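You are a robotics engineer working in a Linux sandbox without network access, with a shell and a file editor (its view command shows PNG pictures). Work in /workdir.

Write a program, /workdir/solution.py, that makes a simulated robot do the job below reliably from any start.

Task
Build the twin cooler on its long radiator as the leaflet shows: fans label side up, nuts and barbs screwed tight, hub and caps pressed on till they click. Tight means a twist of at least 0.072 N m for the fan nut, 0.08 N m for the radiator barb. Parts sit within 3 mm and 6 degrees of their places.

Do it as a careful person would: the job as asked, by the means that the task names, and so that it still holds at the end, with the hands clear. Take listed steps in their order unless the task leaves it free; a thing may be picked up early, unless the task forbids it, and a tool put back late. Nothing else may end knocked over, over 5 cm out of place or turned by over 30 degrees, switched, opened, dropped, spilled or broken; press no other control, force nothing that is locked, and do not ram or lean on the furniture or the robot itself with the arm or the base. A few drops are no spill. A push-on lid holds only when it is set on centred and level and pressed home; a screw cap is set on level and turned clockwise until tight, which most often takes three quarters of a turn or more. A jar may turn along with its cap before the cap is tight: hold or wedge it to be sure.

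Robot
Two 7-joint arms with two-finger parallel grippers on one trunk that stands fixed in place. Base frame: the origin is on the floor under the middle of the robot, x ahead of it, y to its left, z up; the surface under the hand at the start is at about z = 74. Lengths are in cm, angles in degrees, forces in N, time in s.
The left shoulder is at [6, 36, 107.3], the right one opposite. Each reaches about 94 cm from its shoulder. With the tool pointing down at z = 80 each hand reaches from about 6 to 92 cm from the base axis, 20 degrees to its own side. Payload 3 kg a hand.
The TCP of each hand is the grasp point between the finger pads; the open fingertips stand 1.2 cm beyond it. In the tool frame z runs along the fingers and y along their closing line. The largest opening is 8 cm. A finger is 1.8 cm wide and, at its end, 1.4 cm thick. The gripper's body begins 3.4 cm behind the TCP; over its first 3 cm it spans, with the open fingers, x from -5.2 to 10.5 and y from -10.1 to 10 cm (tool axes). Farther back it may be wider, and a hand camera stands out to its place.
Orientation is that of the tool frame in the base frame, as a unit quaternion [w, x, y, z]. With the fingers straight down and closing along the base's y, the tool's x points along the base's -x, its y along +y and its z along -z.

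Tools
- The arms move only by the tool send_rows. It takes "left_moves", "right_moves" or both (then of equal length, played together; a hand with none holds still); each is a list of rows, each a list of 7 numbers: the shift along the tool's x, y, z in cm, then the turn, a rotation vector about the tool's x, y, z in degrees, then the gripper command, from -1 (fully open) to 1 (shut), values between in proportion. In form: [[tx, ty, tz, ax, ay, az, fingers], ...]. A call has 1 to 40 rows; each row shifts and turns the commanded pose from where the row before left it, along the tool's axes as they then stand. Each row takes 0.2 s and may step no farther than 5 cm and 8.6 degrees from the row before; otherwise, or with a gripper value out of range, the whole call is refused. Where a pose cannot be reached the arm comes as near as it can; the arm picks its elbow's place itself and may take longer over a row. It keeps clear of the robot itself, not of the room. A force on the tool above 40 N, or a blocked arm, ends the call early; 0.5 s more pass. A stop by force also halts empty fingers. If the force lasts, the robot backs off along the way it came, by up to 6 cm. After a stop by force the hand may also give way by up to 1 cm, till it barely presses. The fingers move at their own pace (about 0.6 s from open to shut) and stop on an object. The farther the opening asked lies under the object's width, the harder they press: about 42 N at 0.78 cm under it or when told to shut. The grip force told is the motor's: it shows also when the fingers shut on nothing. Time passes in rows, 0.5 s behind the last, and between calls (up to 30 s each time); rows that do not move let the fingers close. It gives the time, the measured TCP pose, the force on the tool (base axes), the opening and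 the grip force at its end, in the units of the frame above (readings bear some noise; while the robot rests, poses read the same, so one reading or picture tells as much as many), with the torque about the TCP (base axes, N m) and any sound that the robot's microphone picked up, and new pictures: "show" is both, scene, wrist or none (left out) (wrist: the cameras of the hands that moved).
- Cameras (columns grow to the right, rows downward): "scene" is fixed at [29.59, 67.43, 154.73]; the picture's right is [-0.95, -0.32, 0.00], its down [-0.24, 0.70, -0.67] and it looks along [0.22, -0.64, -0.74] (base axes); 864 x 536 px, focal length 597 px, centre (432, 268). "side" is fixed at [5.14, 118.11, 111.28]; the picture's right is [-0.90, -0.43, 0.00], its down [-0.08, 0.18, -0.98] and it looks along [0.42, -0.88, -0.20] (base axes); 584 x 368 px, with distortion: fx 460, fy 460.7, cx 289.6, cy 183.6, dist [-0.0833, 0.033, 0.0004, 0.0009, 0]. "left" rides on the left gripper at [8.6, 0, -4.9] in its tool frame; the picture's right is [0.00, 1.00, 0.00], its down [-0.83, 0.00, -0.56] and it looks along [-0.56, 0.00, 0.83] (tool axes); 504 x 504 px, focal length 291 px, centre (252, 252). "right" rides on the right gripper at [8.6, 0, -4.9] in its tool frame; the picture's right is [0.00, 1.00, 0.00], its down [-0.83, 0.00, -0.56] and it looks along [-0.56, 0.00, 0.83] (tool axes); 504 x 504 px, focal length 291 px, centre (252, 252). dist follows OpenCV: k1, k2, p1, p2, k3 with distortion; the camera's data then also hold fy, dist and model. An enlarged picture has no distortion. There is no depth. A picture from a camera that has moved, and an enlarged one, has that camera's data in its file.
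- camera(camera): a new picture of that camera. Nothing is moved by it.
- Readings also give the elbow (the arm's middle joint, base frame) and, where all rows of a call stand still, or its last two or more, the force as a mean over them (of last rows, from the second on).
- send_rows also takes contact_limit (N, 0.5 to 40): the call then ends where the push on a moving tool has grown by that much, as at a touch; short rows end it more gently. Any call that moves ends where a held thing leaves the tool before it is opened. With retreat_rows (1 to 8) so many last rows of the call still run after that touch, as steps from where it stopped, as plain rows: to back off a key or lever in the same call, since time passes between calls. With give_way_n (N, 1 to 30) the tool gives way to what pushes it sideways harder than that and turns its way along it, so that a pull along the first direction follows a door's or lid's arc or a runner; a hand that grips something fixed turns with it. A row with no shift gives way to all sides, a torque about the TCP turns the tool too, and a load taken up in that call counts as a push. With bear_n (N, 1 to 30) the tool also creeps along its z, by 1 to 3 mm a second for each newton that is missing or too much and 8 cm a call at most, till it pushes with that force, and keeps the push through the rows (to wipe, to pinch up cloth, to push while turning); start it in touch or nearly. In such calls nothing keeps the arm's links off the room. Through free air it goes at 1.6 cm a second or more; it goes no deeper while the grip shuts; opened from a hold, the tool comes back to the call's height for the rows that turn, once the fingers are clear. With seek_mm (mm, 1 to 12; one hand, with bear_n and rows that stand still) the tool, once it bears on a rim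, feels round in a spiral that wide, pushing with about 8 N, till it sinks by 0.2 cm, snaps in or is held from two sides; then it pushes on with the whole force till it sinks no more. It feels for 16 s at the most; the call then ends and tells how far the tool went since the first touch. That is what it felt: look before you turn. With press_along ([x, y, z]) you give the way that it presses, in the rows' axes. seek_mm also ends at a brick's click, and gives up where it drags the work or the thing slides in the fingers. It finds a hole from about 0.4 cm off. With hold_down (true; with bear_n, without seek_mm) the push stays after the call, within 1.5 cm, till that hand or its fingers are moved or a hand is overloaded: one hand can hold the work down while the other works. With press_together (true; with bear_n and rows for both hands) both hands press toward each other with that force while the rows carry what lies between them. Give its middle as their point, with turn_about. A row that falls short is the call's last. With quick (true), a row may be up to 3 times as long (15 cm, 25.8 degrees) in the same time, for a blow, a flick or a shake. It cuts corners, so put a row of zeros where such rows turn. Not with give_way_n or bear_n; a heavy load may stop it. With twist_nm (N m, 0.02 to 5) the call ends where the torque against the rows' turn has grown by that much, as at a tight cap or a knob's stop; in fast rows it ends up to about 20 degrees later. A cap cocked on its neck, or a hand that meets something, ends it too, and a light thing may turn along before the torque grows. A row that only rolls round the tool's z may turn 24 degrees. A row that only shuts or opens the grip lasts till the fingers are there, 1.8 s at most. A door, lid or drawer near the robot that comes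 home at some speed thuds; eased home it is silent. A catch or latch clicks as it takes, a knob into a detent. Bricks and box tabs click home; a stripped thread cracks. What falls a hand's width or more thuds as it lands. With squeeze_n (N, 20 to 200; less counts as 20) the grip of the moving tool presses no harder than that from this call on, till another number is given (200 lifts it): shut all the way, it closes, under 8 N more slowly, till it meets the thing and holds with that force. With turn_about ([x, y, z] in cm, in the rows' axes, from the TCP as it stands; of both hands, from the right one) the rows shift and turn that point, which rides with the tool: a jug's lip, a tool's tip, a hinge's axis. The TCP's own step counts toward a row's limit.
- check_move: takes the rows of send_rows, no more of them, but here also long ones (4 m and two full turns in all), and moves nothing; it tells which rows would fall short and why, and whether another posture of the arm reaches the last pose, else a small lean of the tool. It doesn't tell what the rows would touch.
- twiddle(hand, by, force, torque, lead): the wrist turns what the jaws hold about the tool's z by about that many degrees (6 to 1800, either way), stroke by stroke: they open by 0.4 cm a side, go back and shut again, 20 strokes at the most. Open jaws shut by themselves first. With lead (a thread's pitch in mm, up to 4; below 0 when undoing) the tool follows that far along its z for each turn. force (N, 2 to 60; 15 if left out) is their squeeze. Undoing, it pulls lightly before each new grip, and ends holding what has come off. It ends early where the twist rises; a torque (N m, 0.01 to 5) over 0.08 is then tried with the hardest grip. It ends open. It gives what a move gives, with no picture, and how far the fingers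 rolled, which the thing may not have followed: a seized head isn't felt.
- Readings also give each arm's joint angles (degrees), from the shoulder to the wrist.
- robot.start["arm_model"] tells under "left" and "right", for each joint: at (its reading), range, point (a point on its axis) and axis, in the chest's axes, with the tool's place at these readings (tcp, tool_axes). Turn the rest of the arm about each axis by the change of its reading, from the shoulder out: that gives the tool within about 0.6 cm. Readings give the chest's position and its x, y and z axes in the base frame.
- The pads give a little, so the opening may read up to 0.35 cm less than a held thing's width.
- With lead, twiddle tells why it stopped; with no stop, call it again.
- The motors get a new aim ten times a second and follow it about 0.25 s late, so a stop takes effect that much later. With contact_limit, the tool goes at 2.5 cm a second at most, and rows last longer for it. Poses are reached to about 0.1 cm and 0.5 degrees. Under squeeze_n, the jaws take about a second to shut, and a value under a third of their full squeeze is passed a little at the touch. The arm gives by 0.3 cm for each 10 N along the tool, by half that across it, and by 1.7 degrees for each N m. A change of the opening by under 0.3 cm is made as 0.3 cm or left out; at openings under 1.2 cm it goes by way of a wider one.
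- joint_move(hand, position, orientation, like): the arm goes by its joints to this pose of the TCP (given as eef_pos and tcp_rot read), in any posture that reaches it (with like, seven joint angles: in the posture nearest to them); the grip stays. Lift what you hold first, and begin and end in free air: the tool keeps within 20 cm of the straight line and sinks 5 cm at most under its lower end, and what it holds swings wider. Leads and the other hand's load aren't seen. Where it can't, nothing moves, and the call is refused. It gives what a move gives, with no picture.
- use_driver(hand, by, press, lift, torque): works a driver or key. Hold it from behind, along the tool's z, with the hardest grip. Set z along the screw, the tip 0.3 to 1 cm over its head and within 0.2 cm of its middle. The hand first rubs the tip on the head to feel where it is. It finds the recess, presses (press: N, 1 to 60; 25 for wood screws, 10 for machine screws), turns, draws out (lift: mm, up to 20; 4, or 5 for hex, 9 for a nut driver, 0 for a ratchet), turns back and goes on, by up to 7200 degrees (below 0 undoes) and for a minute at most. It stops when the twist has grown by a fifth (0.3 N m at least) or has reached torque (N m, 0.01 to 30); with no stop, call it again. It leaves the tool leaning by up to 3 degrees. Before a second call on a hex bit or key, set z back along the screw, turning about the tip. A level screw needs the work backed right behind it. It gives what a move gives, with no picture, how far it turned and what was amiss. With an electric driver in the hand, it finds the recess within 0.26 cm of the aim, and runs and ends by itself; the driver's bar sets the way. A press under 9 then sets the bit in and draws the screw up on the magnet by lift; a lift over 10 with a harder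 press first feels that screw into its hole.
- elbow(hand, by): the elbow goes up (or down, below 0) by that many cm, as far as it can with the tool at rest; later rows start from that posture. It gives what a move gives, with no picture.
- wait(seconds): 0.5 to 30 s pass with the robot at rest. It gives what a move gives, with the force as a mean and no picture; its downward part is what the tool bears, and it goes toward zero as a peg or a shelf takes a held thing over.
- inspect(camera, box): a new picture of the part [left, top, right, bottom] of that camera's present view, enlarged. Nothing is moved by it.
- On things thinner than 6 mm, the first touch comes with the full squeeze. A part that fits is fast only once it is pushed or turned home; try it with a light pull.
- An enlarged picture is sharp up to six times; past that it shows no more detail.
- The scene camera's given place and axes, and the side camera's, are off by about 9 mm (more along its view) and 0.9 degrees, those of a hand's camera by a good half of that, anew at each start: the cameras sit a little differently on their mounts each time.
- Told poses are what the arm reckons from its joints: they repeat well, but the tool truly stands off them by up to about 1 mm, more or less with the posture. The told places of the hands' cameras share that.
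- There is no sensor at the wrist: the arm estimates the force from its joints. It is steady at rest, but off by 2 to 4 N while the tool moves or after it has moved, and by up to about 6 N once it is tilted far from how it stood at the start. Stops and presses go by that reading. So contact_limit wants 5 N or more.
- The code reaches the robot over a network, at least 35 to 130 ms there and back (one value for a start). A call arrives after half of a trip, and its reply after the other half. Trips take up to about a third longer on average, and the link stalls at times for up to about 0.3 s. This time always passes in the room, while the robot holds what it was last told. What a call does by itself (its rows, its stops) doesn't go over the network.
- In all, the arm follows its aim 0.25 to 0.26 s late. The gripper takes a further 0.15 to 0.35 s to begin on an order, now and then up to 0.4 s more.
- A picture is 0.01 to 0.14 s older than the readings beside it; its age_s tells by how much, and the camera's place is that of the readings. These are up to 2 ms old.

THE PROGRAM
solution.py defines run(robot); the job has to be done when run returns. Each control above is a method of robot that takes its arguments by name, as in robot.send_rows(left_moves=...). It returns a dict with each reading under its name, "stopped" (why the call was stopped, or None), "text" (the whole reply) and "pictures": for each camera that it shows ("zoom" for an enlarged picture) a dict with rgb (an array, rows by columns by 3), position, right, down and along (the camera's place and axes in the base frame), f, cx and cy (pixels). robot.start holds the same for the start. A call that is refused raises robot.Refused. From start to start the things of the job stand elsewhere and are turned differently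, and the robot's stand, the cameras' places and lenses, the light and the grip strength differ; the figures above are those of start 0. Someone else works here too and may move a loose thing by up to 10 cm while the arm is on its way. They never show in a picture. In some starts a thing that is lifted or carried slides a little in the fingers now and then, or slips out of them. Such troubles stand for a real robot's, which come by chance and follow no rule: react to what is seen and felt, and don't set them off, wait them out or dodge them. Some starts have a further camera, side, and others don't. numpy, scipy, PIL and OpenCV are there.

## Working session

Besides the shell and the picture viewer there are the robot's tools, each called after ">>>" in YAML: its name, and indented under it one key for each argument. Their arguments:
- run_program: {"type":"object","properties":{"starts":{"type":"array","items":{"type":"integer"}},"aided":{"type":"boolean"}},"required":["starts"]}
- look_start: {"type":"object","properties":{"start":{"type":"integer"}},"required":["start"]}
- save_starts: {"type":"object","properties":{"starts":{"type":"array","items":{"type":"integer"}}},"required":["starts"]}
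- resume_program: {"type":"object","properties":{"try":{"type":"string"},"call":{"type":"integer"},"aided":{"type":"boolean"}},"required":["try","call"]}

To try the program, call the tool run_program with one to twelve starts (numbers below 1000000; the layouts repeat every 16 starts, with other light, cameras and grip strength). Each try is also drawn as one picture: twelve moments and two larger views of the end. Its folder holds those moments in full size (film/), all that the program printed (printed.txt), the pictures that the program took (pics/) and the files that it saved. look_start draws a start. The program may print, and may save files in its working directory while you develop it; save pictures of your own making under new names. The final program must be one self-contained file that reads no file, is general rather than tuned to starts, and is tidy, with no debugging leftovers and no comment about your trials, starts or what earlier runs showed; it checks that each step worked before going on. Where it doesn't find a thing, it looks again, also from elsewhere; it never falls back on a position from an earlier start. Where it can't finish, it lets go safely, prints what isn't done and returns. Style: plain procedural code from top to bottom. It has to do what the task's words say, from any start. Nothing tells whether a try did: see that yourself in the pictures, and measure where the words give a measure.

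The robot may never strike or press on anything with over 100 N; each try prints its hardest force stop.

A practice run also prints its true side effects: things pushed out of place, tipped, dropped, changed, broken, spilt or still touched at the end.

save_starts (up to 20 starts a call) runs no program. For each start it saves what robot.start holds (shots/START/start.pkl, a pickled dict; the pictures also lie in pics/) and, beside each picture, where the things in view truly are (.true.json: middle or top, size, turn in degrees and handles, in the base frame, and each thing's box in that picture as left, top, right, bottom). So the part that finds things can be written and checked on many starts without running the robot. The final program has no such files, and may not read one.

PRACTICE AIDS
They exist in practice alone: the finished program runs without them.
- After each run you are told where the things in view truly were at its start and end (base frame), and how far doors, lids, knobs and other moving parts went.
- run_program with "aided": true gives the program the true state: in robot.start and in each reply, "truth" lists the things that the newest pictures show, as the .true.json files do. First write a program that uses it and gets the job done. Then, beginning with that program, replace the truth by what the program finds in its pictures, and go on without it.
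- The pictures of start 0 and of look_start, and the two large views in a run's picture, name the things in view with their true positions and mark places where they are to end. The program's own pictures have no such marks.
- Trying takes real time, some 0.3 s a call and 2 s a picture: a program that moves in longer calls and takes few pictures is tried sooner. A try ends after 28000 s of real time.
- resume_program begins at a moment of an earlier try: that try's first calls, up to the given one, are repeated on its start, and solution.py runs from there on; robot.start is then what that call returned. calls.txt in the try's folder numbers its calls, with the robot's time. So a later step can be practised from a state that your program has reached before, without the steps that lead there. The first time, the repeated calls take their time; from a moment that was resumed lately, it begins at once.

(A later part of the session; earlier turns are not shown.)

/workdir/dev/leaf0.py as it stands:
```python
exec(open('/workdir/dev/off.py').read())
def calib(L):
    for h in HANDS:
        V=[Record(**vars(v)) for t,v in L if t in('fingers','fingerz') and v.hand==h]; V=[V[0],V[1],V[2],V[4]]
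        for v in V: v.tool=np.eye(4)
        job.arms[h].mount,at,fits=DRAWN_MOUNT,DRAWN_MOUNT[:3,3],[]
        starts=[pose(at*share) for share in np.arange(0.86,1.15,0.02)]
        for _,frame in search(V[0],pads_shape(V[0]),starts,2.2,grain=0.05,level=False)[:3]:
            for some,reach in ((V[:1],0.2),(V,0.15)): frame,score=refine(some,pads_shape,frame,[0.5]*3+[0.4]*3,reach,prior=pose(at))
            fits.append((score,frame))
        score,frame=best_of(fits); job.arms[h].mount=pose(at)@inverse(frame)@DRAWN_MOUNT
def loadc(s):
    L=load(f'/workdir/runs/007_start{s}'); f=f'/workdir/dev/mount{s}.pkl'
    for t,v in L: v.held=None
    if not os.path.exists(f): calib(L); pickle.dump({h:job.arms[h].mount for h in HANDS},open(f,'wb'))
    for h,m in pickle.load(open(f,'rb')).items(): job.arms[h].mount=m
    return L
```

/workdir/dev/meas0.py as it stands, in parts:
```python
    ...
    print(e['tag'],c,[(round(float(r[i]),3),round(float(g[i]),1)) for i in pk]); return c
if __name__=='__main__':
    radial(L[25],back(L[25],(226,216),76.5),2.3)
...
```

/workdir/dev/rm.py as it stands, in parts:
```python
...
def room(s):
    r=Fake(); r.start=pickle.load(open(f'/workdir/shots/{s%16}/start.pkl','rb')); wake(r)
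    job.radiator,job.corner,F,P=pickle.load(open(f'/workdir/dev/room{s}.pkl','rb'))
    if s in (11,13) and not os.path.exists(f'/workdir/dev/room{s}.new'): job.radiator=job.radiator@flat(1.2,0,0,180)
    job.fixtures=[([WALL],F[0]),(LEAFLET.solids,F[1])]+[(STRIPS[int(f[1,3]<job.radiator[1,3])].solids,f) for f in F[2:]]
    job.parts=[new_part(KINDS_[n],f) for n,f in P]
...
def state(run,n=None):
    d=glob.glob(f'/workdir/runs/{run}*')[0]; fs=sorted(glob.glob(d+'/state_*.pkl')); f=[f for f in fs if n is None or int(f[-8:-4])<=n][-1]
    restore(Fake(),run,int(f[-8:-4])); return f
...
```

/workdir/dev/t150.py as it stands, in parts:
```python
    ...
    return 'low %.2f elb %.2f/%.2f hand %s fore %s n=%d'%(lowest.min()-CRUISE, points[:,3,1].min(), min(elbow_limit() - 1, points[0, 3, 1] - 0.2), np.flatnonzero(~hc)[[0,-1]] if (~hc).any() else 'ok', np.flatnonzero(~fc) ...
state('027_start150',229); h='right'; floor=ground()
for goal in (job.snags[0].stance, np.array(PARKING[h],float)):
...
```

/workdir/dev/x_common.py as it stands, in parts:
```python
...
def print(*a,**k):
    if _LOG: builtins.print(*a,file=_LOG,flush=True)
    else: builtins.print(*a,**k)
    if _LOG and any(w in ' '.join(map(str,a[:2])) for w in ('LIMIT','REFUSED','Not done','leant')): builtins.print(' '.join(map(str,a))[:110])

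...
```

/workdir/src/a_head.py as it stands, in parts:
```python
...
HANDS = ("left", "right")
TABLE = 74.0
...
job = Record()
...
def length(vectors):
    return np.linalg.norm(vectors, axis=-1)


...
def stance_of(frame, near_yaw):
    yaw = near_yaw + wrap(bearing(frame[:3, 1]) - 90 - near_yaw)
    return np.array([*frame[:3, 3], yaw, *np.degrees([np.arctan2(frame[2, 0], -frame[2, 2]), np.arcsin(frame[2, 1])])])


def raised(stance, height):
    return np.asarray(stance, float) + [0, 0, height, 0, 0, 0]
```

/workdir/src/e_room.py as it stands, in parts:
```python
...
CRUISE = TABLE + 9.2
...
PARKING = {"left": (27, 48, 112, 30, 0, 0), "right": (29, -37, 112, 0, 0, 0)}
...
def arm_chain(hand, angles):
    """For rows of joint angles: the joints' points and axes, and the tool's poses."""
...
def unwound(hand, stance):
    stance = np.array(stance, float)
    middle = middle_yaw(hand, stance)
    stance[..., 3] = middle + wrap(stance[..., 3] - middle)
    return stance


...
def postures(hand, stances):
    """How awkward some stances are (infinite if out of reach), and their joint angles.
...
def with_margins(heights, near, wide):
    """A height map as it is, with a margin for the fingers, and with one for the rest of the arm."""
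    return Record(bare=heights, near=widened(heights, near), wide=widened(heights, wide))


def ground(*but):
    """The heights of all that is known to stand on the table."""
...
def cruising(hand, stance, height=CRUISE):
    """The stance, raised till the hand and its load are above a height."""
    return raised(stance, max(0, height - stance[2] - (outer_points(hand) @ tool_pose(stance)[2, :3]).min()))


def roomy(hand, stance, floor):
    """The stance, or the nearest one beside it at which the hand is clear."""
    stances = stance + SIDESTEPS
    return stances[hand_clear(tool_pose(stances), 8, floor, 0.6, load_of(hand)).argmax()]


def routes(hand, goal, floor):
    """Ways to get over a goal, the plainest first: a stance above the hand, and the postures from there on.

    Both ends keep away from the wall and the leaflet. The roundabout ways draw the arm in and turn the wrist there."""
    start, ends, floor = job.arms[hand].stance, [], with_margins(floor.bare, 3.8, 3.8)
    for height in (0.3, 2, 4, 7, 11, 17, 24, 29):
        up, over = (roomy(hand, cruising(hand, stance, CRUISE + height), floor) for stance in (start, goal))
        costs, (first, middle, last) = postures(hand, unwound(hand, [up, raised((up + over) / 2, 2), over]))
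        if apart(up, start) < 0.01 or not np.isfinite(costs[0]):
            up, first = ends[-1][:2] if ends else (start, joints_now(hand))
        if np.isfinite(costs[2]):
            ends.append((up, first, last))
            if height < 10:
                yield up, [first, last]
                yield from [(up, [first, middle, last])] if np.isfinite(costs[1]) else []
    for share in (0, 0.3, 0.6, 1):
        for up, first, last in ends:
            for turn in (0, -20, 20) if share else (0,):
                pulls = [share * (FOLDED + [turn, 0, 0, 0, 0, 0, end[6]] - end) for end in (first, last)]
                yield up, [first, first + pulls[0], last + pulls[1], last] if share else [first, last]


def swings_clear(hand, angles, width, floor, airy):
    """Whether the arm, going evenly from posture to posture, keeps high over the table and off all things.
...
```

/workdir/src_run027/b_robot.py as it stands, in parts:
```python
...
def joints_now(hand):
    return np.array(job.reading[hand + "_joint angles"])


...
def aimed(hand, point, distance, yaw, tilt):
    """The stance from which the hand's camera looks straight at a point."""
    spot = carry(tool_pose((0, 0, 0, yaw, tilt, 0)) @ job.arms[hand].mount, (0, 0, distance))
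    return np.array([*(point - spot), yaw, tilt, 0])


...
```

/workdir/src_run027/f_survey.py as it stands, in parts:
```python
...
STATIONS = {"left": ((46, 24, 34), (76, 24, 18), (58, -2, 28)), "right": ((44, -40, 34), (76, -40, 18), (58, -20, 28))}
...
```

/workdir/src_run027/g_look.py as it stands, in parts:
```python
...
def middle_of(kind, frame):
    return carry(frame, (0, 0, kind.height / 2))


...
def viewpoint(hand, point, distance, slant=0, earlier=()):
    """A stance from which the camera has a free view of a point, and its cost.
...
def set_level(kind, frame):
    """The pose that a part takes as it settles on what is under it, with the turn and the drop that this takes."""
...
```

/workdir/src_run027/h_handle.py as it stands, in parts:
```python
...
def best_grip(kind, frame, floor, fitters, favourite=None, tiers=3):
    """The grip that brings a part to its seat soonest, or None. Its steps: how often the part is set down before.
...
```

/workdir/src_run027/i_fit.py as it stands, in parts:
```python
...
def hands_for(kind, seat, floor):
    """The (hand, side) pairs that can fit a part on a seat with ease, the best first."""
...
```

```bash
cd /workdir; cat src/g_look.py
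```

```text
# ---------------------------------------------------------------- measuring from near by

def calibrate(hand):
    """Finds how the hand's camera sits, from the finger pads in its pictures."""
    views = []
    for width, spans in ((8, ((-5, -4), (4, 5))), (1.6, ((-1.6, 1.6),))):
        set_fingers(hand, width)
        views += [] if views else [look(hand)]
        views += [zoom(hand, carry(tool_now(hand), corners((-0.9, 0.9), ys, (-0.6, 1.2))), 1.0) for ys in spans]
    for view in views:
        view.tool = np.eye(4)
    job.arms[hand].mount, at, fits = DRAWN_MOUNT, DRAWN_MOUNT[:3, 3], []
    starts = [pose(at * share) for share in np.arange(0.86, 1.15, 0.02)]
    for _, frame in search(views[0], pads_shape(views[0]), starts, 2.2, grain=0.05, level=False)[:5]:
        for some, reach in ((views[:1], 0.2), (views, 0.15)):
            frame, score = refine(some, pads_shape, frame, [0.5] * 3 + [0.4] * 3, reach, prior=pose(at))
        fits.append((score, frame))
    score, frame = best_of(fits)
    job.arms[hand].mount = pose(at) @ inverse(frame) @ DRAWN_MOUNT
    return score > 0.7


def best_of(fits):
    return max(fits, key=lambda fit: fit[0], default=(0.0, None))


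def fingers_in(view):
    return [(finger_pieces(view.opening), view.tool)]


def things_in(view, but=None):
    """All that may hide something in a view, other than a part, or the radiator with what is on it."""
    screens = fingers_in(view) + ([] if but is RADIATOR else [(RADIATOR.form.solids[:5], job.radiator)])
    for part in job.parts:
        frame = view.tool @ part.grip if part is view.held else place_of(part)
        aside = part is but or (but is RADIATOR and part.seat is not None)
        if not aside and frame is not None and length(frame[:3, 3] - view.tool[:3, 3]) < 40:
            screens.append((part.kind.cover, frame))
    return screens


def resting(kind, point):
    """The ways in which a part can rest with its middle over a point."""
    upright = [flat(*point, yaw) for yaw in np.arange(0, kind.period or 1, 3 if kind.period == 90 else 10)]
    if kind.period == 90:
        return upright
    over = [frame @ pose((0, 0, kind.height), (0, 180, 0)) for frame in upright]
    return upright + over + [flat(*point + UP * kind.radius, yaw) @ pose(turn=(0, 90, 0)) @ pose((0, 0, -kind.height / 2))
                             for yaw in range(0, 360, 10)]


def middle_of(kind, frame):
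    return carry(frame, (0, 0, kind.height / 2))


def cheapest(stances, costs):
    return stances[np.argmin(costs)] if np.isfinite(costs).any() else None


def viewpoint(hand, point, distance, slant=0, earlier=()):
    """A stance from which the camera has a free view of a point, and its cost.

    slant: the wished angle between the line of sight and the vertical. earlier: views to differ from."""
    floor, middle = ground(), middle_yaw(hand, point)
    ways = np.array([(distance * far, middle + yaw, tilt) for far in (1, 1.3, 1.7) for yaw in range(-150, 151, 30)
                     for tilt in (48, 34, 20, 5, -10, -22)])
    stances = np.array([aimed(hand, point, *way) for way in ways])
    eyes = (tool_pose(stances) @ job.arms[hand].mount)[:, :3, 3]
    sight = point + np.linspace(2.5, ways[:, 0], 30)[..., None] * unit(eyes - point)
    costs = strain(hand, stances, 8, floor, 1.5) + 3 * (sight[..., 2] < floor.bare[cells(sight)]).any(0)
    costs += 2 * (ways[:, 0] / distance - 1) + np.abs(34 - ways[:, 2] - slant) / 25
    costs += np.abs(ways[:, 1] - job.arms[hand].stance[3]) / 300
    for view in earlier:
        costs += 4 * np.maximum(0, 1 - length(unit(eyes - point) - unit(camera_of(view)[:3, 3] - point)) / 0.5)
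    return cheapest(stances, costs), costs.min()


def zoom_on(hand, part, margin=1.5):
    return zoom(hand, carry(place_of(part), part.kind.hull), margin)


def set_level(kind, frame):
    """The pose that a part takes as it settles on what is under it, with the turn and the drop that this takes."""
    axis, middle = frame[:3, 2], middle_of(kind, frame)
    goal = UP * np.sign(axis[2]) if abs(axis[2]) > 0.8 else unit(axis * [1, 1, 0])
    level = pose(middle, Rotation.align_vectors(goal, axis)[0].as_rotvec(degrees=True)) @ pose(-middle) @ frame
    if kind is HUB and abs(axis[2]) <= 0.8:
        level = level @ flat(0, 0, 0, np.degrees(np.arctan(level[2, 1] / level[2, 0])))
    drop = carry(level, kind.hull)[:, 2].min() - (TABLE if kind.period == 90 else grounded(middle)[2])
    return pose(-UP * drop) @ level, length(turn_of(level @ inverse(frame))), drop


def fit_loose(views, part, frame, reach=0.15):
    """The score and pose of a loose part, taken as level unless it fits clearly better otherwise.

    A pose at which most of the part would be hidden scores less."""
    kind, screens = part.kind, lambda view: things_in(view, part)
    frame, score = refine(views, kind.form, frame, [0.3, 0.3, 0.3, 8, 8, 8], reach, screens)
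    level, turn, drop = set_level(kind, frame)
    fits = [(0.8 * score, frame)]
    if turn < (4 if kind.period == 90 else 12) and abs(drop) < 0.3:
        fits.append(refine(views, kind.form, level, [0.3, 0.3, 0.02, 0.05, 0.05, 3], 0.12, screens)[::-1])
    score, frame = best_of(fits)
    shown, whole = (sum(len(outline(view, kind.form, frame, cover(view), 10).points) for view in views) for cover in (screens, fingers_in))
    return score * min(1, 1.3 * shown / max(whole, 1)), frame


def bore_seen(views, frame):
    """Above 0 where the views show a cap's dark bore at its base and none at its top, below 0 if the other way round."""
    total = 0.0
    for view in views:
        for height, sign in ((0, 1), (CAP.height, -1)):
            if sign * frame[:3, 2] @ unit(frame[:3, 3] - camera_of(view)[:3, 3]) > 0.3:
                inner, outer = (sample(view.rgb[..., 0] + np.float32(1), project(view, carry(frame, hoop(radius, height)))[0])
                                for radius in (0.11, 0.35))
                total += sign * np.clip(0.8 - np.percentile(inner, 25) / np.median(outer), -0.2, 0.2)
    return total


def either_end(views, part, frame):
    """The score and pose of a small loose part that is near a pose, perhaps the other way round."""
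    kind = part.kind
    over = frame @ pose((0, 0, kind.height), (0, 180, 0))
    shifts = (-0.8, -0.4, 0, 0.4, 0.8) if kind is BARB else (-0.4, 0, 0.4)
    same = best_of(fit_loose(views, part, guess) for guess in (frame, set_level(kind, frame)[0]))
    other = best_of(fit_loose(views, part, guess) for guess in [set_level(kind, over)[0]] + [over @ pose(UP * shift) for shift in shifts])
    trace("ends", same[0], other[0], *[bore_seen(views, fit[1]) for fit in (same, other) if kind is CAP])
    return max(same, other, key=lambda fit: fit[0] + (0.5 * bore_seen(views, fit[1]) if kind is CAP else 0))


def by_chance(views, part, frame):
    """The score that a part's shape gets on the clutter round a pose."""
    middle = middle_of(part.kind, frame)
    beside = [pose(middle + 0.35 * heading(60 * way), UP * 15 * (-1) ** way) @ pose(-middle) @ frame for way in range(6)]
    return np.mean([agreement(views, part.kind.form, other, lambda view: things_in(view, part)) for other in beside])


def study(hand, part):
    """Measures a loose part from near by, a small or stray one also from the side. Returns the views."""
    kind, views = part.kind, []
    middle = middle_of(kind, part.frame)
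    for distance, slant in [(21, 0), (21, 25)][:1 + part.astray] if kind.period == 90 else [(16, 10), (16, 52)]:
        stance, _ = viewpoint(hand, middle, distance, slant, views)
        if stance is None:
            raise Setback(f"the {kind.name} cannot be looked at")
        travel(hand, stance, 8)
        views.append(zoom_on(hand, part, 2.0))
    guesses = resting(kind, np.array([*middle[:2], TABLE]) if kind.period == 90 else grounded(middle)) + [part.frame]
    guesses = [frame for view in views for _, frame in search(view, kind.form, guesses, 1.8, things_in(view, part), 0.05)[:4]]
    score, frame = best_of(fit_loose(views, part, frame, 0.25) for frame in guesses + [part.frame])
    if kind.period != 90:
        score, frame = either_end(views, part, frame)
    clutter = by_chance(views, part, frame)
    for view in views:
        trace("study", kind.name, score, clutter, frame[:3, 3], lean(frame), view=view, form=kind.form, frame=frame)
    if score < kind.least or (part.astray and kind.period != 90 and score < 1.7 * clutter):
        lose(part)
    part.frame, part.sure = frame, True
    return views


def lose(part):
    """Notes that a part is not where it was thought to be."""
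    job.misses.append((part.kind, middle_of(part.kind, part.frame)))
    if not part.searches:
        part.last_seen = job.misses[-1][1]
    part.frame = None
    raise Setback(f"the {part.kind.name} is not where it was")


def views_over(point, distance, margin):
    """Takes an empty hand to three viewpoints over a point in turn, and yields the views so far at each."""
    free, views = [hand for hand in HANDS if job.arms[hand].held is None], []
    hand = min(free, key=lambda hand: viewpoint(hand, point, distance)[1] + job.arms[hand].parked)
    for slant in (0, 25, 15):
        stance, _ = viewpoint(hand, point, distance, slant, views)
        if stance is not None:
            travel(hand, stance, 8)
            views.append(zoom(hand, [point], margin))
            blot(views[-1], finger_pieces(views[-1].opening), views[-1].tool)
            yield views


def edge_grain(view, blur):
    """Which way the edges run round each pixel: the cosine and sine of twice their normal's angle, times their firmness."""
    light = np.log(cv2.GaussianBlur(view.rgb.astype(np.float32).mean(2), (0, 0), view.f / 480) + 15)
    down, right = np.gradient(light * view.f / 290)
    size = np.hypot(down, right) + 1e-6
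    layers = np.dstack([right ** 2 - down ** 2, 2 * right * down, size ** 2])
    layers = cv2.GaussianBlur(layers * (firmness(size / 2) * view.free / size ** 2)[..., None], (0, 0), blur * view.f / 34)
    return [np.pad(layers[..., layer] / (layers[..., 2] + 0.06), 1) for layer in (0, 1)]


def ring_scores(views, kind, guesses, blur):
    """How well the edges in some views run along a part's rings, at rows of x, y, z and its turns about x and y."""
    rings = {(length(mark.points[0, :2]), mark.points[0, 2]) for mark in kind.form.marks if np.ptp(length(mark.points[:, :2])) < 0.01}
    points = np.vstack([hoop(radius, z, count=int(3 * radius + 3)) for radius, z in rings])
    turns = Rotation.from_rotvec(np.pad(guesses[:, 3:], ((0, 0), (0, 1))), degrees=True).as_matrix().transpose(0, 2, 1)
    scores = np.zeros(len(guesses))
    for view in views:
        cosine, sine = edge_grain(view, blur)
        for some in np.array_split(np.arange(len(guesses)), len(guesses) // 4000 + 1):
            here, onward = (project(view, spots @ turns[some] + guesses[some, None, :3])[0] + 1
                            for spots in (points, points + 0.02 * np.cross(points, UP)))
            u, v = unit(onward - here).transpose(2, 0, 1)
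            scores[some] += (sample(cosine, here) * (v * v - u * u) - sample(sine, here) * 2 * u * v).mean(1)
    sunk = TABLE + 5.5 * np.sin(np.radians(length(guesses[:, 3:]))) - guesses[:, 2]
    return scores / len(views) - (length(guesses[:, 3:]) / 80) ** 4 - np.maximum(0, sunk - 0.5) / 5


def fallen_plates(views, part, point):
    """Scores and poses of a shroud, fan or guard that lies near a point, perhaps aslant or on top of something."""
    kind, dice, seeds, found = part.kind, np.random.default_rng(0), [], []
    guesses = dice.uniform((-13, -13, -1, -42, -42), (13, 13, 7.5, 42, 42), (80000, 5))
    guesses[::3, 3:] *= 0.3
    guesses[:, 2] = np.maximum(guesses[:, 2], 5.5 * np.sin(np.radians(length(guesses[:, 3:]))))
    guesses[:, :3] += [*point[:2], TABLE]
    scores = ring_scores(views, kind, guesses, 0.7)
    for _ in range(20):
        seeds.append(guesses[scores.argmax()])
        scores[length((guesses - seeds[-1]) * [1, 1, 0.5, 0.05, 0.05]) < 2.5] = -np.inf
    for blur in (0.7, 0.6, 0.5, 0.4, 0.3, 0.25, 0.2):
        guesses = np.array(seeds)[:, None] + dice.normal(0, blur, (300, 5)) * dice.random((300, 1)) ** 0.3 * [1, 1, 1.5, 14, 14]
        scores = ring_scores(views, kind, guesses.reshape(-1, 5), blur).reshape(len(seeds), -1)
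        seeds = guesses[np.arange(len(seeds)), scores.argmax(1)]
    tried = [place_of(other)[:3, 3] for other in job.parts if other.kind is kind and place_of(other) is not None]
    for score, seed in sorted(zip(scores.max(1), seeds), key=lambda pair: -pair[0]):
        if len(found) < 6 and all(length(seed[:3] - other) > 1 for other in tried):
            tried.append(seed[:3])
            turned = [pose(seed[:3], (*seed[3:], 0)) @ flat(0, 0, 0, yaw) for yaw in range(0, 90, 2)]
            rough = [frame for view in views for _, frame in search(view, kind.form, turned, 0.2, fingers_in(view), 0.1)[:1]]
            fit, frame = best_of(fit_loose(views, part, frame, 0.3) for frame in rough)
            found += [(2 * fit * score, frame)] if rough else []
    return found


def fallen_pieces(views, part, point):
    """Scores and poses of a small part that lies near a point, on the table or on top of something."""
    span = np.arange(-13, 13, CELL)
    points = grounded(point + corners(span, span, (0,)).reshape(len(span), -1, 3))
    high = (points[..., 2] > TABLE + 0.45).astype(np.float32)
    for view in views:
        blot(view, LEAFLET.solids, job.fixtures[1][1])
    found = []
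    for area in (1 - widened(high, 0.4), widened(high, 0.4)):
        for strength, spot in likely_spots(views, part.kind, points, area * on_table(points, 0.3), 7):
            rough = [frame for view in views
                     for _, frame in search(view, part.kind.form, resting(part.kind, spot), 1.2, fingers_in(view), 0.07)[:2]]
            score, frame = best_of(fit_loose(views, part, frame, 0.25) for frame in rough)
            if rough and length(carry(inverse(job.radiator), middle_of(part.kind, frame))[:2] - PORTS).min() > 0.8:
                found.append(((score - by_chance(views, part, frame)) * min(1.5, 0.8 + 1.5 * strength), frame))
    return found


def search_near(part, point):
    """Looks round a point for a part that was dropped or moved. Tells whether it was found."""
    kind, point = part.kind, grounded(point)
    part.searches += 1
    others = [middle_of(kind, place_of(other)) for other in job.parts if other.kind is kind and place_of(other) is not None]
    *_, views = [], *views_over(point, *((34, 18) if kind.period == 90 else (28, 13)))
    found = (fallen_plates if kind.period == 90 else fallen_pieces)(views, part, point) if views else []
    found = [(score * doubt(kind, middle_of(kind, frame)), frame) for score, frame in found
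             if all(length(middle_of(kind, frame) - other) > 0.8 for other in others)]
    score, frame = best_of(found)
    note_search(part, point, views, found)
    if score > 0.6 * kind.least:
        part.frame, part.sure, part.astray = frame, False, True
    return part.frame is not None


def agreement(views, form, frame, screens):
    return refine(views, form, frame, [0.02] * 3 + [0.1] * 3, 0.06, screens)[1]


def feel_grip(hand, play=0.03):
    """Measures how the held part sits in the fingers. play: how far it may have moved, other than by sliding down."""
    part = job.arms[hand].held
    kind, before = part.kind, tool_now(hand) @ part.grip
    views = [look(hand) if kind.period == 90 else zoom(hand, carry(before, kind.hull), 1.0)]
    before, spread = views[0].tool @ part.grip, [play, play, 0.08] + [0.5 if kind.period == 90 else 1] * 3
    slides = [pose(way * far) for way in (-UP, views[0].tool[:3, 2])[:1 + (lean(views[0].tool) < 170)]
              for far in np.arange(0.15, 1.2, 0.15)]
    fits = [refine(views, kind.form, guess @ before, spread, 0.1, fingers_in)[::-1] for guess in [np.eye(4), *slides]]
    score, frame = best_of([(fits[0][0] + 0.03, fits[0][1]), *fits])
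    if kind.period == 90:
        for point in carry(frame, [(*at, kind.face) for at in HOLES]):
            if (np.abs(project(views[0], point)[0] - views[0].centre) < views[0].centre + 10).all():
                views.append(zoom(hand, [point], 1.6))
        frame, score = refine(views, kind.form, frame, spread, 0.12, fingers_in)
    part.grip = inverse(views[0].tool) @ frame
    trace("grip", kind.name, score, six(inverse(views[0].tool) @ frame @ inverse(before) @ views[0].tool), lean(frame), view=views[0], form=kind.form, frame=frame)
    return score


def levelled(frame):
    return flat(*frame[:2, 3], TABLE, bearing(frame[:3, 0]))


def assembly(base):
    """A shape of the radiator with all that is on it. With FITTINGS as the base, only the small parts show edges."""
    solids, marks = list(base.solids), list(base.marks)
    for number, part in enumerate(job.parts, 1):
        if part.seat is not None:
            kind, turn = part.kind, part.seat[:3, :3]
            shown = part.fast and kind is not SHROUD and not (base is FITTINGS and kind.period == 90)
            solids += [Record(points=carry(part.seat, piece.points), planes=piece.planes @ inverse(part.seat),
                              sign=piece.sign * (kind.form.tone == "light") if shown else None, paint=20 * number + piece.paint)
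                       for piece in kind.cover]
            marks += [Record(points=carry(part.seat, mark.points), across=mark.across @ turn.T, sign=mark.sign, girth=mark.girth)
                      for mark in kind.form.marks if shown]
    return shape(solids, marks)


def measure_radiator(hand, seat, zooms=4):
    """Refits the radiator from where the hand stands, best round a seat. Tells whether it was there."""
    def screens(view):
        return things_in(view, RADIATOR)

    form, fine, wide = assembly(RADIATOR.form), assembly(FITTINGS), look(hand)
    guesses = [levelled(job.radiator)]
    for least in (0.45, 0.37):
        fits = [refine([wide], form, guess, [0.2, 0.2, 0.03, 0.05, 0.05, 1], 0.35, screens) for guess in guesses]
        frame, _ = max(fits, key=lambda fit: fit[1] + agreement([wide], fine, fit[0], screens))
        seen, close = outline(wide, fine, frame, screens(wide), 2).points, []
        for at in sorted(OUTER_STUDS + INNER_STUDS + PORTS + PINS, key=lambda at: length(at - seat[:2, 3])):
            near = length(carry(inverse(frame), seen)[:, :2] - at) < 1.1
            if near.sum() > 2 and len(close) < zooms:
                close.append(zoom(hand, seen[near], 0.8))
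        frame, whole = refine([wide, *close], assembly(TUBED_RADIATOR), frame, [0.2, 0.2, 0.03, 0.05, 0.05, 0.5], 0.2, screens, levelled(frame))
        frame, score = refine(close, fine, frame, [0.03, 0.03, 0.02, 0.02, 0.02, 0.1], 0.08, screens)
        trace("radiator", len(close) + 1, score, whole, six(inverse(job.radiator) @ frame), frame[2, 3], view=[*close, wide][0], form=fine, frame=frame, but=RADIATOR)
        if score > least and whole > 0.73 * least:
            job.radiator = frame
            return True
        turned = [guesses[0] @ flat(0, 0, 0, turn) for turn in range(-4, 5)]
        guesses += [guess for _, guess in search(wide, form, turned, 2.5, screens(wide), 0.1)[:3]]
    return False


def find_radiator():
    """Finds the radiator from above with an empty hand, wherever it has been moved."""
    form, fits = assembly(RADIATOR.form), []
    for views in views_over(carry(job.radiator, (0, 0, 3)), 36, 36):
        guesses = [levelled(job.radiator) @ flat(0, 0, 0, turn) for turn in range(-45, 46, 3)]
        for _, rough in [(0, levelled(job.radiator))] + search(views[-1], form, guesses, 12, fingers_in(views[-1]), 0.45)[:5]:
            guesses = [rough @ flat(0, 0, 0, turn) for turn in (-4, -2, 0, 2, 4)]
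            for _, frame in search(views[-1], form, guesses, 2.5, fingers_in(views[-1]), 0.2)[:1]:
                fits.append(refine(views, form, frame, [0.5, 0.5, 0.03, 0.05, 0.05, 2], 0.5, fingers_in)[::-1])
        score, frame = best_of(fits)
        trace("refind", np.array([fit[0] for fit in fits]), six(inverse(job.radiator) @ frame), view=views[-1], form=form, frame=frame)
        if score > 0.35:
            job.radiator = frame
            return


def part_on(kind, seat):
    return next((part for part in job.parts if part.kind is kind and part.seat is not None
                 and length((part.seat - seat)[:3, 3]) < 0.1), None)


def misfit(kind, seat, frame):
    """How far a pose is beside a seat, how far above it, and by what angle it is turned from it."""
    miss = inverse(job.radiator @ seat) @ frame
    twist = wrap(bearing(miss[:3, 0]), kind.period) if kind.period else 0
    return length(miss[:2, 3]), miss[2, 3], np.hypot(lean(miss), twist)


def seat_under(hand, part):
    """The seat on which a part that was just studied stands, if any. A part that is fitted already is not taken for it."""
    kind, small, middle = part.kind, part.kind.period != 90, middle_of(part.kind, part.frame)
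    if small and middle[2] > TABLE + 2.8 and not measure_radiator(hand, inverse(job.radiator) @ part.frame, 2):
        find_radiator()
    alike = [other for other in job.parts if other.seat is not None and (other.kind is kind or (small and other.kind.period != 90))]
    if any(length(middle_of(other.kind, place_of(other)) - middle) < 0.95 for other in alike):
        lose(part)
    for seat in kind.seats:
        beside, above, angle = misfit(kind, seat, part.frame)
        if beside < 0.3 and abs(above) < (0.75 if small else 0.25) and angle < (12 if small else 2.5):
            return seat
    return None
```

```bash
cd /workdir; cat src/f_survey.py; ls dev/room*.pkl; cat dev/plan.py
```

```text
# ---------------------------------------------------------------- the survey from high up

PLAN, PLAN_SIZE = flat(15, -85, TABLE), (450, 750)
STATIONS = {"left": ((46, 24, 34), (76, 24, 18), (58, -2, 28)), "right": ((44, -40, 34), (76, -40, 18), (58, -20, 28))}
QUARTERS = ([0, 0, 270, 270], [234, 0, 504, 270], [0, 170, 270, 440], [234, 170, 504, 440])


def onto(view, image, frame, size, cell=CELL):
    """An image of a view as it lies on the x-y plane of a frame; rows run along y and columns along x."""
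    lens = np.array([[view.f, 0, view.centre[0]], [0, view.f, view.centre[1]], [0, 0, 1]])
    mapping = lens @ (inverse(camera_of(view)) @ frame)[:3, [0, 1, 3]] * [cell, cell, 1]
    return cv2.warpPerspective(image, mapping, size, flags=cv2.INTER_LINEAR | cv2.WARP_INVERSE_MAP)


def blot(view, pieces, frame):
    """Marks where some pieces hide the table in a view."""
    free = vars(view).setdefault("free", np.ones(view.rgb.shape[:2], np.float32))
    for piece in pieces:
        pixels, depths = project(view, carry(frame, piece.points))
        if (depths > 1).sum() > 3:
            rim = cv2.convexHull(np.clip(pixels[depths > 1], -20000, 20000).astype(np.int32))
            cv2.fillConvexPoly(free, rim, 0)
            cv2.polylines(free, [rim], True, 0, 5)


def cue(view, name):
    """How much each pixel of a survey picture has of some look, from 0 to 1."""
    colour = cv2.GaussianBlur(view.rgb.astype(np.float32), (0, 0), 1.0) + 4
    span = int(view.f / 42 * (16 if name in ("black", "blue") else 4.5))
    paper = cv2.blur(cv2.morphologyEx(colour, cv2.MORPH_CLOSE, np.ones((span, span))), (span // 2, span // 2))
    red, green, blue = cv2.split(colour / np.maximum(paper, 0.6 * np.percentile(colour[::4, ::4], 80, axis=(0, 1))).astype(np.float32))
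    light, dark = (red + green + blue) / 3, 1 - np.maximum(red, blue)
    value = {"black": 5 * (dark - 0.45), "dark": 3 * (dark - 0.3), "grey": 4 * (0.92 - light),
             "red": 3 * (1 - 1.6 * green / red), "blue": 4 * (1 - 1.4 * red / blue),
             "yellow": 7 * (green - blue - 0.24), "wood": 8 * (red - blue - 0.12),
             "glitter": 12 * np.abs(light - cv2.GaussianBlur(light, (0, 0), 3)) - 0.2}
    return np.clip(value[name], 0, 1)


def mosaic(views, name, points):
    """How much of some look the views show, on average, at a grid of points."""
    total, weight = 0, 1e-3
    for view in views:
        pixels = project(view, points)[0] + 1
        total += sample(np.pad(cue(view, name) * view.free, 1), pixels)
        weight += sample(np.pad(view.free, 1), pixels)
    return total / weight


def plan_points():
    columns, rows = np.meshgrid(*map(np.arange, PLAN_SIZE))
    return carry(PLAN, np.dstack([columns, rows, 0 * rows]) * CELL)


def on_table(points, margin):
    return (carry(inverse(job.corner), points)[..., :2] > margin).all(-1)


def peaks(response, points, apart, count, least):
    """The highest spots of a map over a grid of points, as (value, point) pairs."""
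    found = []
    response = response * on_table(points, 0.3)
    while len(found) < count and response.max() > least:
        found.append((float(response.max()), points[np.unravel_index(response.argmax(), response.shape)]))
        response[length((points - found[-1][1])[..., :2]) < apart] = 0
    return found


def ring_filter(image, bands):
    """The weighted sum of an image's means over some rings (inner radius, outer radius, weight) round each cell."""
    half = int(bands[-1][1] / CELL) + 1
    radii = np.hypot(*np.mgrid[-half:half + 1, -half:half + 1]) * CELL
    rings = [(radii >= inner) & (radii <= outer) for inner, outer, _ in bands]
    return cv2.filter2D(image, -1, sum(ring * band[2] / ring.sum() for ring, band in zip(rings, bands)))


def best_views(views, points, count=3):
    """The views that show most of some points, the steepest first."""
    def merit(view):
        seen = sample(np.pad(view.free, 1), project(view, points)[0][None] + 1).mean()
        return seen + 0.3 * unit(camera_of(view)[:3, 3] - points.mean(0))[2] if seen > 0.15 else 0
    return [view for view in sorted(views, key=merit, reverse=True)[:count] if merit(view)]


def fit_from_afar(views, form, guesses, reach, tries=3, count=3):
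    """The score and pose of a shape that lies near one of some level poses."""
    views = best_views(views, carry(guesses[0], form.points[::max(1, len(form.points) // 200)]), count)
    if not views:
        return 0.0, guesses[0]
    found = search(views[0], form, guesses, reach, fingers_in(views[0]), 0.08 + length(np.ptp(form.points, axis=0)) / 200)
    return best_of(refine(views, form, frame, [0.5, 0.5, 0.03, 0.05, 0.05, 3], 0.4, fingers_in)[::-1] for _, frame in found[:tries])


def find_corner(views):
    """The pose of the table's front right corner."""
    slopes = []
    for view in views:
        plan, free = (onto(view, image, PLAN, PLAN_SIZE) for image in (toned(view, "light")[0], view.free))
        inside = cv2.erode(free, np.ones((7, 7))) > 0.99
        slopes.append([firmness(step) * inside for step in np.gradient(np.log(cv2.GaussianBlur(plan, (0, 0), 1) + 10))] + [inside])
    sideways, ahead, seen = np.sum(slopes, 0, dtype=np.float32)
    x, y = job.radiator[:2, 3]
    fits = []
    for yaw in np.arange(-6, 6.1, 0.5):
        turn = flat(x, y, TABLE, yaw)

        def along(slope, points):
            return sample(slope / (seen + 1e-3), carry(inverse(PLAN) @ turn, points)[..., :2] / CELL).mean(1)
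        fronts, rights = np.arange(-48, -12, 0.1), np.arange(-70, -32, 0.1)
        front = along(ahead, corners(fronts, range(-35, 45), (0,)).reshape(len(fronts), -1, 3))
        right = along(sideways, corners(range(-20, 30), rights, (0,)).reshape(-1, len(rights), 3).swapaxes(0, 1))
        fits.append((front.max() + 0.5 * right.max(), turn @ flat(fronts[front.argmax()], rights[right.argmax()], 0)))
    trace("corner", best_of(fits)[0], six(best_of(fits)[1]))
    return best_of(fits)[1]


def first_sight_of_radiator(views):
    """The score and pose of the bare radiator, the largest black thing on the table."""
    black = (mosaic(views, "black", plan_points() + 2.2 * UP) > 0.5).astype(np.uint8)
    black = cv2.morphologyEx(cv2.morphologyEx(black, cv2.MORPH_CLOSE, np.ones((7, 7))), cv2.MORPH_OPEN, np.ones((15, 15)))
    fits = []
    for contour in cv2.findContours(black, cv2.RETR_EXTERNAL, cv2.CHAIN_APPROX_SIMPLE)[0]:
        middle, sides, angle = cv2.minAreaRect(contour)
        if 8 < min(sides) * CELL < 18 and 22 < max(sides) * CELL < 40:
            rough = flat(*carry(PLAN, np.array([*middle, 0]) * CELL), angle + 90 * (sides[0] < sides[1]))
            near = best_views(views, carry(rough, RADIATOR.form.points), 8)
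            for view, flip in product(near[:6], (0, 180)):
                turned = [rough @ flat(0, 0, 0, flip + turn) for turn in range(-7, 8)]
                for _, guess in search(view, RADIATOR.form, turned, 3.5, fingers_in(view), 0.15)[:1]:
                    frame, score = refine(near, RADIATOR.form, guess, [1, 1, 0.03, 0.05, 0.05, 3], 0.5, fingers_in)
                    fits.append((score + agreement(near, FITTINGS, frame, fingers_in), frame))
    trace("radiator fits", np.array([fit[0] for fit in fits]))
    return best_of(fits)


def find_leaflet(views):
    """The pose of the leaflet: the leaning plane behind the radiator on which the views' print agrees."""
    prints = []
    for view in views:
        light = np.log(cv2.GaussianBlur(toned(view, "light")[0], (0, 0), 1.2) + 10)
        prints.append(np.tanh(25 * np.gradient(light, axis=1)) * cv2.erode(view.free, np.ones((11, 11))))
    fits = []
    for yaw in range(-27, 28, 3):
        for back in np.arange(4, 34, 0.6):
            foot = flat(*job.radiator[:3, 3], yaw) @ flat(back, 0, 0)
            layers = np.array([onto(view, image, foot @ SLOPE @ pose((3, -45, 0)), (50, 180), 0.5)
                               for view, image in zip(views, prints)])
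            match = np.convolve((layers.sum(0) ** 2 - (layers ** 2).sum(0)).sum(1), np.ones(79), "same")
            fits.append((match.max(), foot @ flat(0, match.argmax() * 0.5 - 45, 0)))
    foot = best_of(fits)[1]
    fits = [refine(views, LEAFLET, foot @ flat(0, aside, 0), [0.5, 0.5, 0.05, 0.1, 0.1, 1.5], 0.8, fingers_in)[::-1]
            for aside in np.arange(-6, 6.1, 1.0)]
    trace("leaflet", best_of(fits)[0], six(foot), six(best_of(fits)[1]))
    return best_of(fits)[1]


def find_strips(views):
    """The wooden strips, as (shape, pose) pairs."""
    wood = mosaic(views, "wood", plan_points() + 0.4 * UP) * on_table(plan_points(), 0.5).astype(np.float32)
    response = cv2.blur(wood, (135, 15)) - 0.8 * cv2.blur(wood, (135, 45))
    strips = []
    for _, point in peaks(response, plan_points(), 30, 2, 0.1):
        guesses = [flat(*point, bearing(job.corner[:3, 0]) + yaw) for yaw in range(-4, 5)]
        form = STRIPS[int(point[1] < job.radiator[1, 3])]
        score, frame = fit_from_afar(views, form, guesses, 3, 2, 6)
        trace("strip", score, six(frame))
        strips.append((form, levelled(frame)))
    return strips


def likely_spots(views, kind, points, vacant, count):
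    """Where on a grid of points the views have the look of a kind of part, as (strength, point) pairs."""
    name, height, bands = SIGNS[kind.name]
    response = ring_filter(mosaic(views, name, points + height * UP) * vacant, bands)
    return peaks(response, points, 1.6 * kind.radius + 0.4, count, 0.12)


def doubt(kind, point):
    """Less than one where a part of a kind was looked for in vain."""
    return 0.5 ** sum(other is kind and length((point - spot)[:2]) < 1.0 for other, spot in job.misses)


def new_part(kind, frame=None):
    """frame: its pose while it is loose and its place known. seat: its pose on the radiator. grip: in the tool frame.

    fast: whether it is fixed on its seat. sure: whether it was measured from near by. astray: whether it may lie on top of something.
    last_seen: where it went missing, and searches: how often it was looked for there.
    rests: the stances from which it was set down."""
    return Record(kind=kind, frame=frame, seat=None, grip=None, fast=False, sure=False, astray=False, last_seen=None,
                  searches=0, rests=[])


def find_parts(views, kind, count):
    """Up to count loose parts of a kind that lie on the table or on a strip."""
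    points, found = plan_points(), []
    vacant = on_table(points, 0.6) & (ground().bare[cells(points)] < TABLE + 0.5)
    for strength, point in likely_spots(views, kind, points, vacant, count + 3):
        score, frame = fit_from_afar(views, kind.form, resting(kind, point), 0.6 + kind.radius / 5)
        trace("  cand", kind.name, point[:2], strength, score, lean(frame))
        if score > 0.6 * kind.least and score * strength > 0.25 * kind.least:
            found.append((score * strength * doubt(kind, point), frame))
    found.sort(key=lambda fit: -fit[0])
    return [new_part(kind, set_level(kind, frame)[0]) for _, frame in found[:count]]


def take_stock(views):
    """Replaces the parts that lie on the table by those that the views show."""
    job.parts = [part for part in job.parts if part.seat is not None or (part.astray and part.frame is not None)]
    known = [(RADIATOR.bulk, job.radiator)] + [(part.kind.bulk, place_of(part)) for part in job.parts]
    known += [([piece for piece in pieces if piece.sign is None], frame) for pieces, frame in job.fixtures]
    for kind in (FAN, SHROUD, GUARD, HUB, CAP, NUT, BARB):
        for view in views:
            for pieces, frame in known:
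                blot(view, pieces, frame)
        missing = kind.count - sum(part.kind is kind for part in job.parts)
        found = find_parts(views, kind, missing) if missing else []
        job.parts += found
        known = [(kind.bulk, part.frame) for part in found]


def size_up_room(views, ahead):
    """Finds the radiator and all that is fixed: the table's corner, the wall beside it, the leaflet and the strips."""
    score, frame = first_sight_of_radiator(views)
    if score < 0.45:
        raise Setback("the radiator was not found")
    job.radiator = frame
    leaflet = find_leaflet(ahead)
    for view in views:
        blot(view, LEAFLET.solids, leaflet)
    job.corner = find_corner(views)
    job.fixtures = [([WALL], job.corner), (LEAFLET.solids, leaflet)] + [(form.solids, frame) for form, frame in find_strips(views)]


def sweep(first=False):
    """Pictures of the whole table from high up, and the first time some that look ahead."""
    views, ahead = [], []
    for hand in sorted(HANDS, key=lambda hand: job.arms[hand].parked):
        arm = job.arms[hand]
        for x, y, tilt in STATIONS[hand]:
            travel(hand, aimed(hand, np.array([x, y, TABLE]), 42, 0, tilt), 8)
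            views += [view_from(hand, call("inspect", camera=hand, box=box)["pictures"]["zoom"]) for box in QUARTERS]
            arm.calibrated = arm.calibrated or calibrate(hand)
        for y in (y + 10, y - 8) if first else ():
            travel(hand, np.array([40, y, 113, 0, -6, 0.0]), 8)
            ahead.append(look(hand))
    for view in views + ahead:
        blot(view, finger_pieces(view.opening), view.tool)
    keep_log(views, ahead)
    return views, ahead


def survey():
    """Looks over the whole table and notes where everything is."""
    first = job.radiator is None
    views, ahead = sweep(first)
    if first:
        size_up_room(views, ahead)
    else:
        find_radiator()
    take_stock(views)
    job.stale = False


dev/room0.pkl
dev/room1.pkl
dev/room11.pkl
dev/room12.pkl
dev/room13.pkl
dev/room14.pkl
dev/room15.pkl
dev/room152.pkl
dev/room2.pkl
dev/room3.pkl
dev/room4.pkl
dev/room5.pkl
dev/room6.pkl
dev/room7.pkl
dev/room8.pkl
dev/room9.pkl
exec(open('/workdir/dev/rm.py').read())
ims=[]
for s in [int(a) for a in sys.argv[1:]]:
    room(s); print('start',s,end=''); t0=time.time()
    for p in job.parts: p.frame=set_level(p.kind,p.frame)[0]
    for kind,skill in STEPS:
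        out=[]
        for seat in kind.seats:
            fitters=hands_for(kind,seat,ground(*[p for p in job.parts if p.kind is kind and p.seat is None])); loose=[p for p in job.parts if p.kind is kind and p.seat is None]
            if not loose: continue
            ch=[best_grip(kind,p.frame,ground(p),fitters) for p in loose]
            i=np.argmin([(c.cost if c else 99)+length((p.frame-job.radiator@seat)[:3,3])/25 for p,c in zip(loose,ch)]); c=ch[i]
            out.append(''.join(h[0][0]+"+ -"[1-h[1]].strip() for h in fitters)+':'+(f'{c.hand[0]}{c.use[0]}{c.steps}/{c.cost-4*c.steps:.1f}' if c else 'NONE'+str(loose[i].frame[:2,3].round())))
            if c and c.use=='pry': print('\n    PRY',kind.name,loose[i].frame[:2,3],c.stance,round(c.span,2),round(c.width,2))
            if not c:
                p=loose[i]; m=middle_of(kind,p.frame); ims.append(planmap(ground(),[m],(m[0]-15,m[0]+15,m[1]-15,m[1]+15),2)[:296,:296])
            loose[i].seat=seat
        print(' ',kind.name,*out,end=';')
    print(round(time.time()-t0))
if ims: sheet(ims,n=4)
```

```bash
cd /workdir; cat dev/sv.py | head -40; cat > dev/t_route.py <<'EOF'
exec(open('/workdir/dev/rm.py').read())
def first_way(hand, goal, width=8):
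    floor=ground(); goal=unwound(hand,goal); airy=with_margins(floor.bare,2.4,2.4); t=time.time()
    for i,(up,ang) in enumerate(routes(hand,goal,floor)):
        if swings_clear(hand,ang,width,floor,airy): return i,up,ang,time.time()-t
    return None,None,None,time.time()-t
def put(hand,stance):
    c,a=postures(hand,unwound(hand,[stance])); job.arms[hand].stance=unwound(hand,stance); job.reading=dict(job.reading); job.reading[hand+'_joint angles']=a[0]; return np.isfinite(c[0])
if __name__=='__main__':
    state('027_start150',229); h='right'
    print('stance',job.arms[h].stance)
    for goal in (job.snags[0].stance, np.array(PARKING[h],float)):
        i,up,ang,t=first_way(h,goal); print(goal,i,up,t, None if ang is None else stance_of(arm_chain(h,np.array(ang))[2][-1],0))
EOF
python3 dev/t_route.py
```

```text
exec(open('/workdir/dev/leaf0.py').read())
N={'radiator barb':'barb','fan hub':'hub','fan shroud':'shroud','radiator fan':'fan','finger guard':'guard','fan nut':'nut','stud cap':'cap'}
def old_views(s):
    L=loadc(s); R=[v for t,v in L if t=='rad']; ahead=[R[3],R[9]]+[job.arms[h].lens for h in HANDS]
    views=[v for t,v in L if t=='quad']
    for v in views+ahead: blot(v,finger_pieces(v.opening),v.tool)
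    job.parts=[]; job.mistakes=[]
    return views,ahead
def compare(s):
    T=truth(s); bad=[]
    for t in T:
        if t['name'] in N:
            P=[p for p in job.parts if p.kind.name==N[t['name']]]
            d=min([length(middle_of(p.kind,p.frame)[:2]-t['centre'][:2]) for p in P],default=99)
            if d>0.35: bad.append((N[t['name']],t['centre'],round(d,2)))
        else: print('  rad err',carry(job.radiator,(0.6,0,0))[:2]-t['centre'][:2],round(wrap(bearing(job.radiator[:3,0])-t['yaw']),2))
    print('  found',len(job.parts),'bad',bad)
stance [ 67.92  -36.48   84.633  79.643 -30.974   0.006]
[ 68.898 -33.606  83.306  75.02   20.      0.   ] 1 [ 67.92  -31.48   84.933  79.643 -30.974   0.006] 0.13343238830566406 [ 68.898 -33.606  84.903  75.02   20.      0.   ]
[ 29. -37. 112.   0.   0.   0.] 0 [ 67.92  -31.48   84.933  79.643 -30.974   0.006] 0.12911748886108398 [ 29. -37. 112.  -0.   0.   0.]
```

```bash
cd /workdir; cat > dev/t_route2.py <<'EOF'
__name__='x'
exec(open('/workdir/dev/t_route.py').read())
s=int(sys.argv[1]); room(s); rng=np.random.default_rng(s)
for p in job.parts: p.frame=set_level(p.kind,p.frame)[0]
spots={h:[('park',np.array(PARKING[h],float))] for h in HANDS}
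for h in HANDS:
    for x,y,tilt in STATIONS[h]: spots[h].append(('station',aimed(h,np.array([x,y,TABLE]),42,0,tilt)))
for p in job.parts:
    k=p.kind; fitters=hands_for(k,k.seats[0],ground(p)); c=best_grip(k,p.frame,ground(p),fitters)
    if c is None: continue
    spots[c.hand].append(('grip '+k.name,raised(c.stance,2.5)))
    for d,sl in ([(21,0)] if k.period==90 else [(16,10),(16,52)]):
        st,_=viewpoint(c.hand,middle_of(k,p.frame),d,sl)
        if st is not None: spots[c.hand].append(('view '+k.name,st))
n=0; bad=0; late=0; side=0; T=[]
for h in HANDS:
    S=spots[h]
    for a in range(len(S)):
        for b in {0,(a+1)%len(S),int(rng.integers(len(S)))}-{a}:
            put(h,S[a][1]); i,up,ang,t=first_way(h,S[b][1]); n+=1; T.append(t)
            if i is None: bad+=1; print(s,'NO WAY',h,S[a][0],S[a][1].round(1),'->',S[b][0],S[b][1].round(1))
            else:
                late+=len(ang)==4
                end=stance_of(arm_chain(h,np.array(ang))[2][-1],0)
                side+=length((up-job.arms[h].stance)[:2])>0.1 or length((end-S[b][1])[:2])>0.5
print(s,'n',n,'bad',bad,'roundabout',late,'sidestep',side,'t mean %.2f max %.2f'%(np.mean(T),max(T)))
EOF
nproc; for s in 0 1 2 3 4 5 6 7 8 9 11 12 13 14 15 152; do echo $s; done | OMP_NUM_THREADS=1 xargs -P 4 -I{} python3 dev/t_route2.py {} 2>&1 | tail -70
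```

```text
2
0 n 148 bad 0 roundabout 2 sidestep 33 t mean 0.26 max 0.72
1 n 151 bad 0 roundabout 6 sidestep 39 t mean 0.27 max 0.81
3 n 146 bad 0 roundabout 3 sidestep 39 t mean 0.27 max 1.06
2 n 150 bad 0 roundabout 3 sidestep 30 t mean 0.27 max 0.75
6 n 146 bad 0 roundabout 2 sidestep 44 t mean 0.25 max 0.58
4 n 152 bad 0 roundabout 3 sidestep 42 t mean 0.26 max 0.71
5 n 148 bad 0 roundabout 4 sidestep 48 t mean 0.29 max 0.84
7 n 153 bad 0 roundabout 12 sidestep 63 t mean 0.29 max 1.00
9 n 138 bad 0 roundabout 5 sidestep 32 t mean 0.27 max 1.21
8 n 143 bad 0 roundabout 4 sidestep 40 t mean 0.25 max 0.66
12 n 150 bad 0 roundabout 4 sidestep 30 t mean 0.25 max 0.79
11 n 148 bad 0 roundabout 2 sidestep 51 t mean 0.25 max 0.90
13 n 141 bad 0 roundabout 0 sidestep 25 t mean 0.24 max 0.33
14 n 147 bad 0 roundabout 4 sidestep 32 t mean 0.25 max 1.07
15 n 152 bad 0 roundabout 0 sidestep 39 t mean 0.22 max 0.41
152 n 155 bad 0 roundabout 4 sidestep 48 t mean 0.22 max 0.32
```

```bash
cd /workdir; cat > dev/t_route3.py <<'EOF'
__name__='x'
exec(open('/workdir/dev/t_route.py').read())
src=open('/workdir/dev/t_route2.py').read()
exec(src[src.index('s=int'):src.index('n=0; bad')])
fl=with_margins(ground().bare,3.8,3.8)
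print('corner',job.corner[:2,3],'leaflet',job.fixtures[1][1][:2,3],'rad',job.radiator[:2,3])
for h in HANDS:
    for name,st in spots[h]:
        c=cruising(h,st,CRUISE+0.3); r=roomy(h,c,fl)
        if length(r-c)>0.1: print(h,name,c.round(1),(r-c)[:2].round(1))
EOF
python3 dev/t_route3.py 7; python3 dev/t_route3.py 0; grep -n "WALL\|UNSEEN\|^LEAFLET" src/d_parts.py
```

```text
corner [ 37.955 -67.748] leaflet [ 82.628 -17.866] rad [ 65.555 -19.948]
left grip hub [  89.5   15.8   84.9 -172.1   30.     0. ] [0. 3.]
left view hub [  86.6   15.7   84.9 -178.7   20.     0. ] [-1.5  0. ]
left view hub [ 85.5  15.7  84.9   1.3 -22.    0. ] [-1.5  0. ]
right grip fan [ 88.4 -56.   84.9  19.  -24.   -0. ] [0. 3.]
right grip cap [ 72.6 -61.9  84.7 -97.6   0.    0. ] [0. 3.]
right view cap [ 74.1 -60.   84.9  53.7  20.    0. ] [0.  1.5]
right grip cap [ 56.5 -63.4  84.9 108.1  47.    0. ] [0.  1.5]
right view cap [ 59.8 -61.1  84.9  45.9  34.    0. ] [0. 3.]
right view cap [ 56.3 -62.4  84.8 -74.1 -10.    0. ] [0. 3.]
right grip cap [  53.7  -60.    84.7 -106.3    0.     0. ] [0.  1.5]
right view cap [ 53.8 -60.3  84.8 -71.8   5.    0. ] [0. 3.]
right view barb [ 45.8 -58.2  84.9  13.6  20.    0. ] [0. 3.]
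right view barb [ 43.6 -59.   84.8 -46.4   5.    0. ] [0. 3.]
right grip barb [ 48.2 -62.9  84.7 -81.2   0.    0. ] [0. 3.]
right view barb [ 51.4 -59.9  84.9  42.5  34.    0. ] [0.  1.5]
right view barb [ 47.8 -61.1  84.8 -77.5 -10.    0. ] [0.  1.5]
corner [ 33.139 -57.745] leaflet [ 75.003 -10.965] rad [65.539 -9.245]
right view cap [ 49.2 -49.   84.9  26.   20.    0. ] [0. 3.]
right view cap [ 47.1 -50.4  84.8 -64.    5.    0. ] [0. 3.]
right grip cap [ 65.2 -53.4  84.9 -73.5 -15.    0. ] [0. 3.]
right view cap [ 65.3 -51.   84.9  88.5  20.    0. ] [0. 3.]
right view cap [ 65.3 -51.7  84.8 -91.5 -10.    0. ] [0.  1.5]
right grip barb [ 76.7 -46.2  84.9  24.4 -31.    0. ] [0. 3.]
right view barb [ 75.4 -47.2  84.8  36.9 -10.    0. ] [0. 3.]
right grip barb [ 41.3 -48.6  84.9  24.1  41.    0. ] [0. 3.]
right view barb [ 43.3 -47.7  84.9  25.   20.    0. ] [0.  1.5]
right view barb [ 43.3 -47.7  84.9  25.   20.    0. ] [0.  1.5]
140:LEAFLET = leaflet_shape()
142:WALL = block((-40, 90), (-20, -2.2), (0, 90))
143:UNSEEN = block((50, 120), (-90, 80), (TABLE, TABLE + 28))
```

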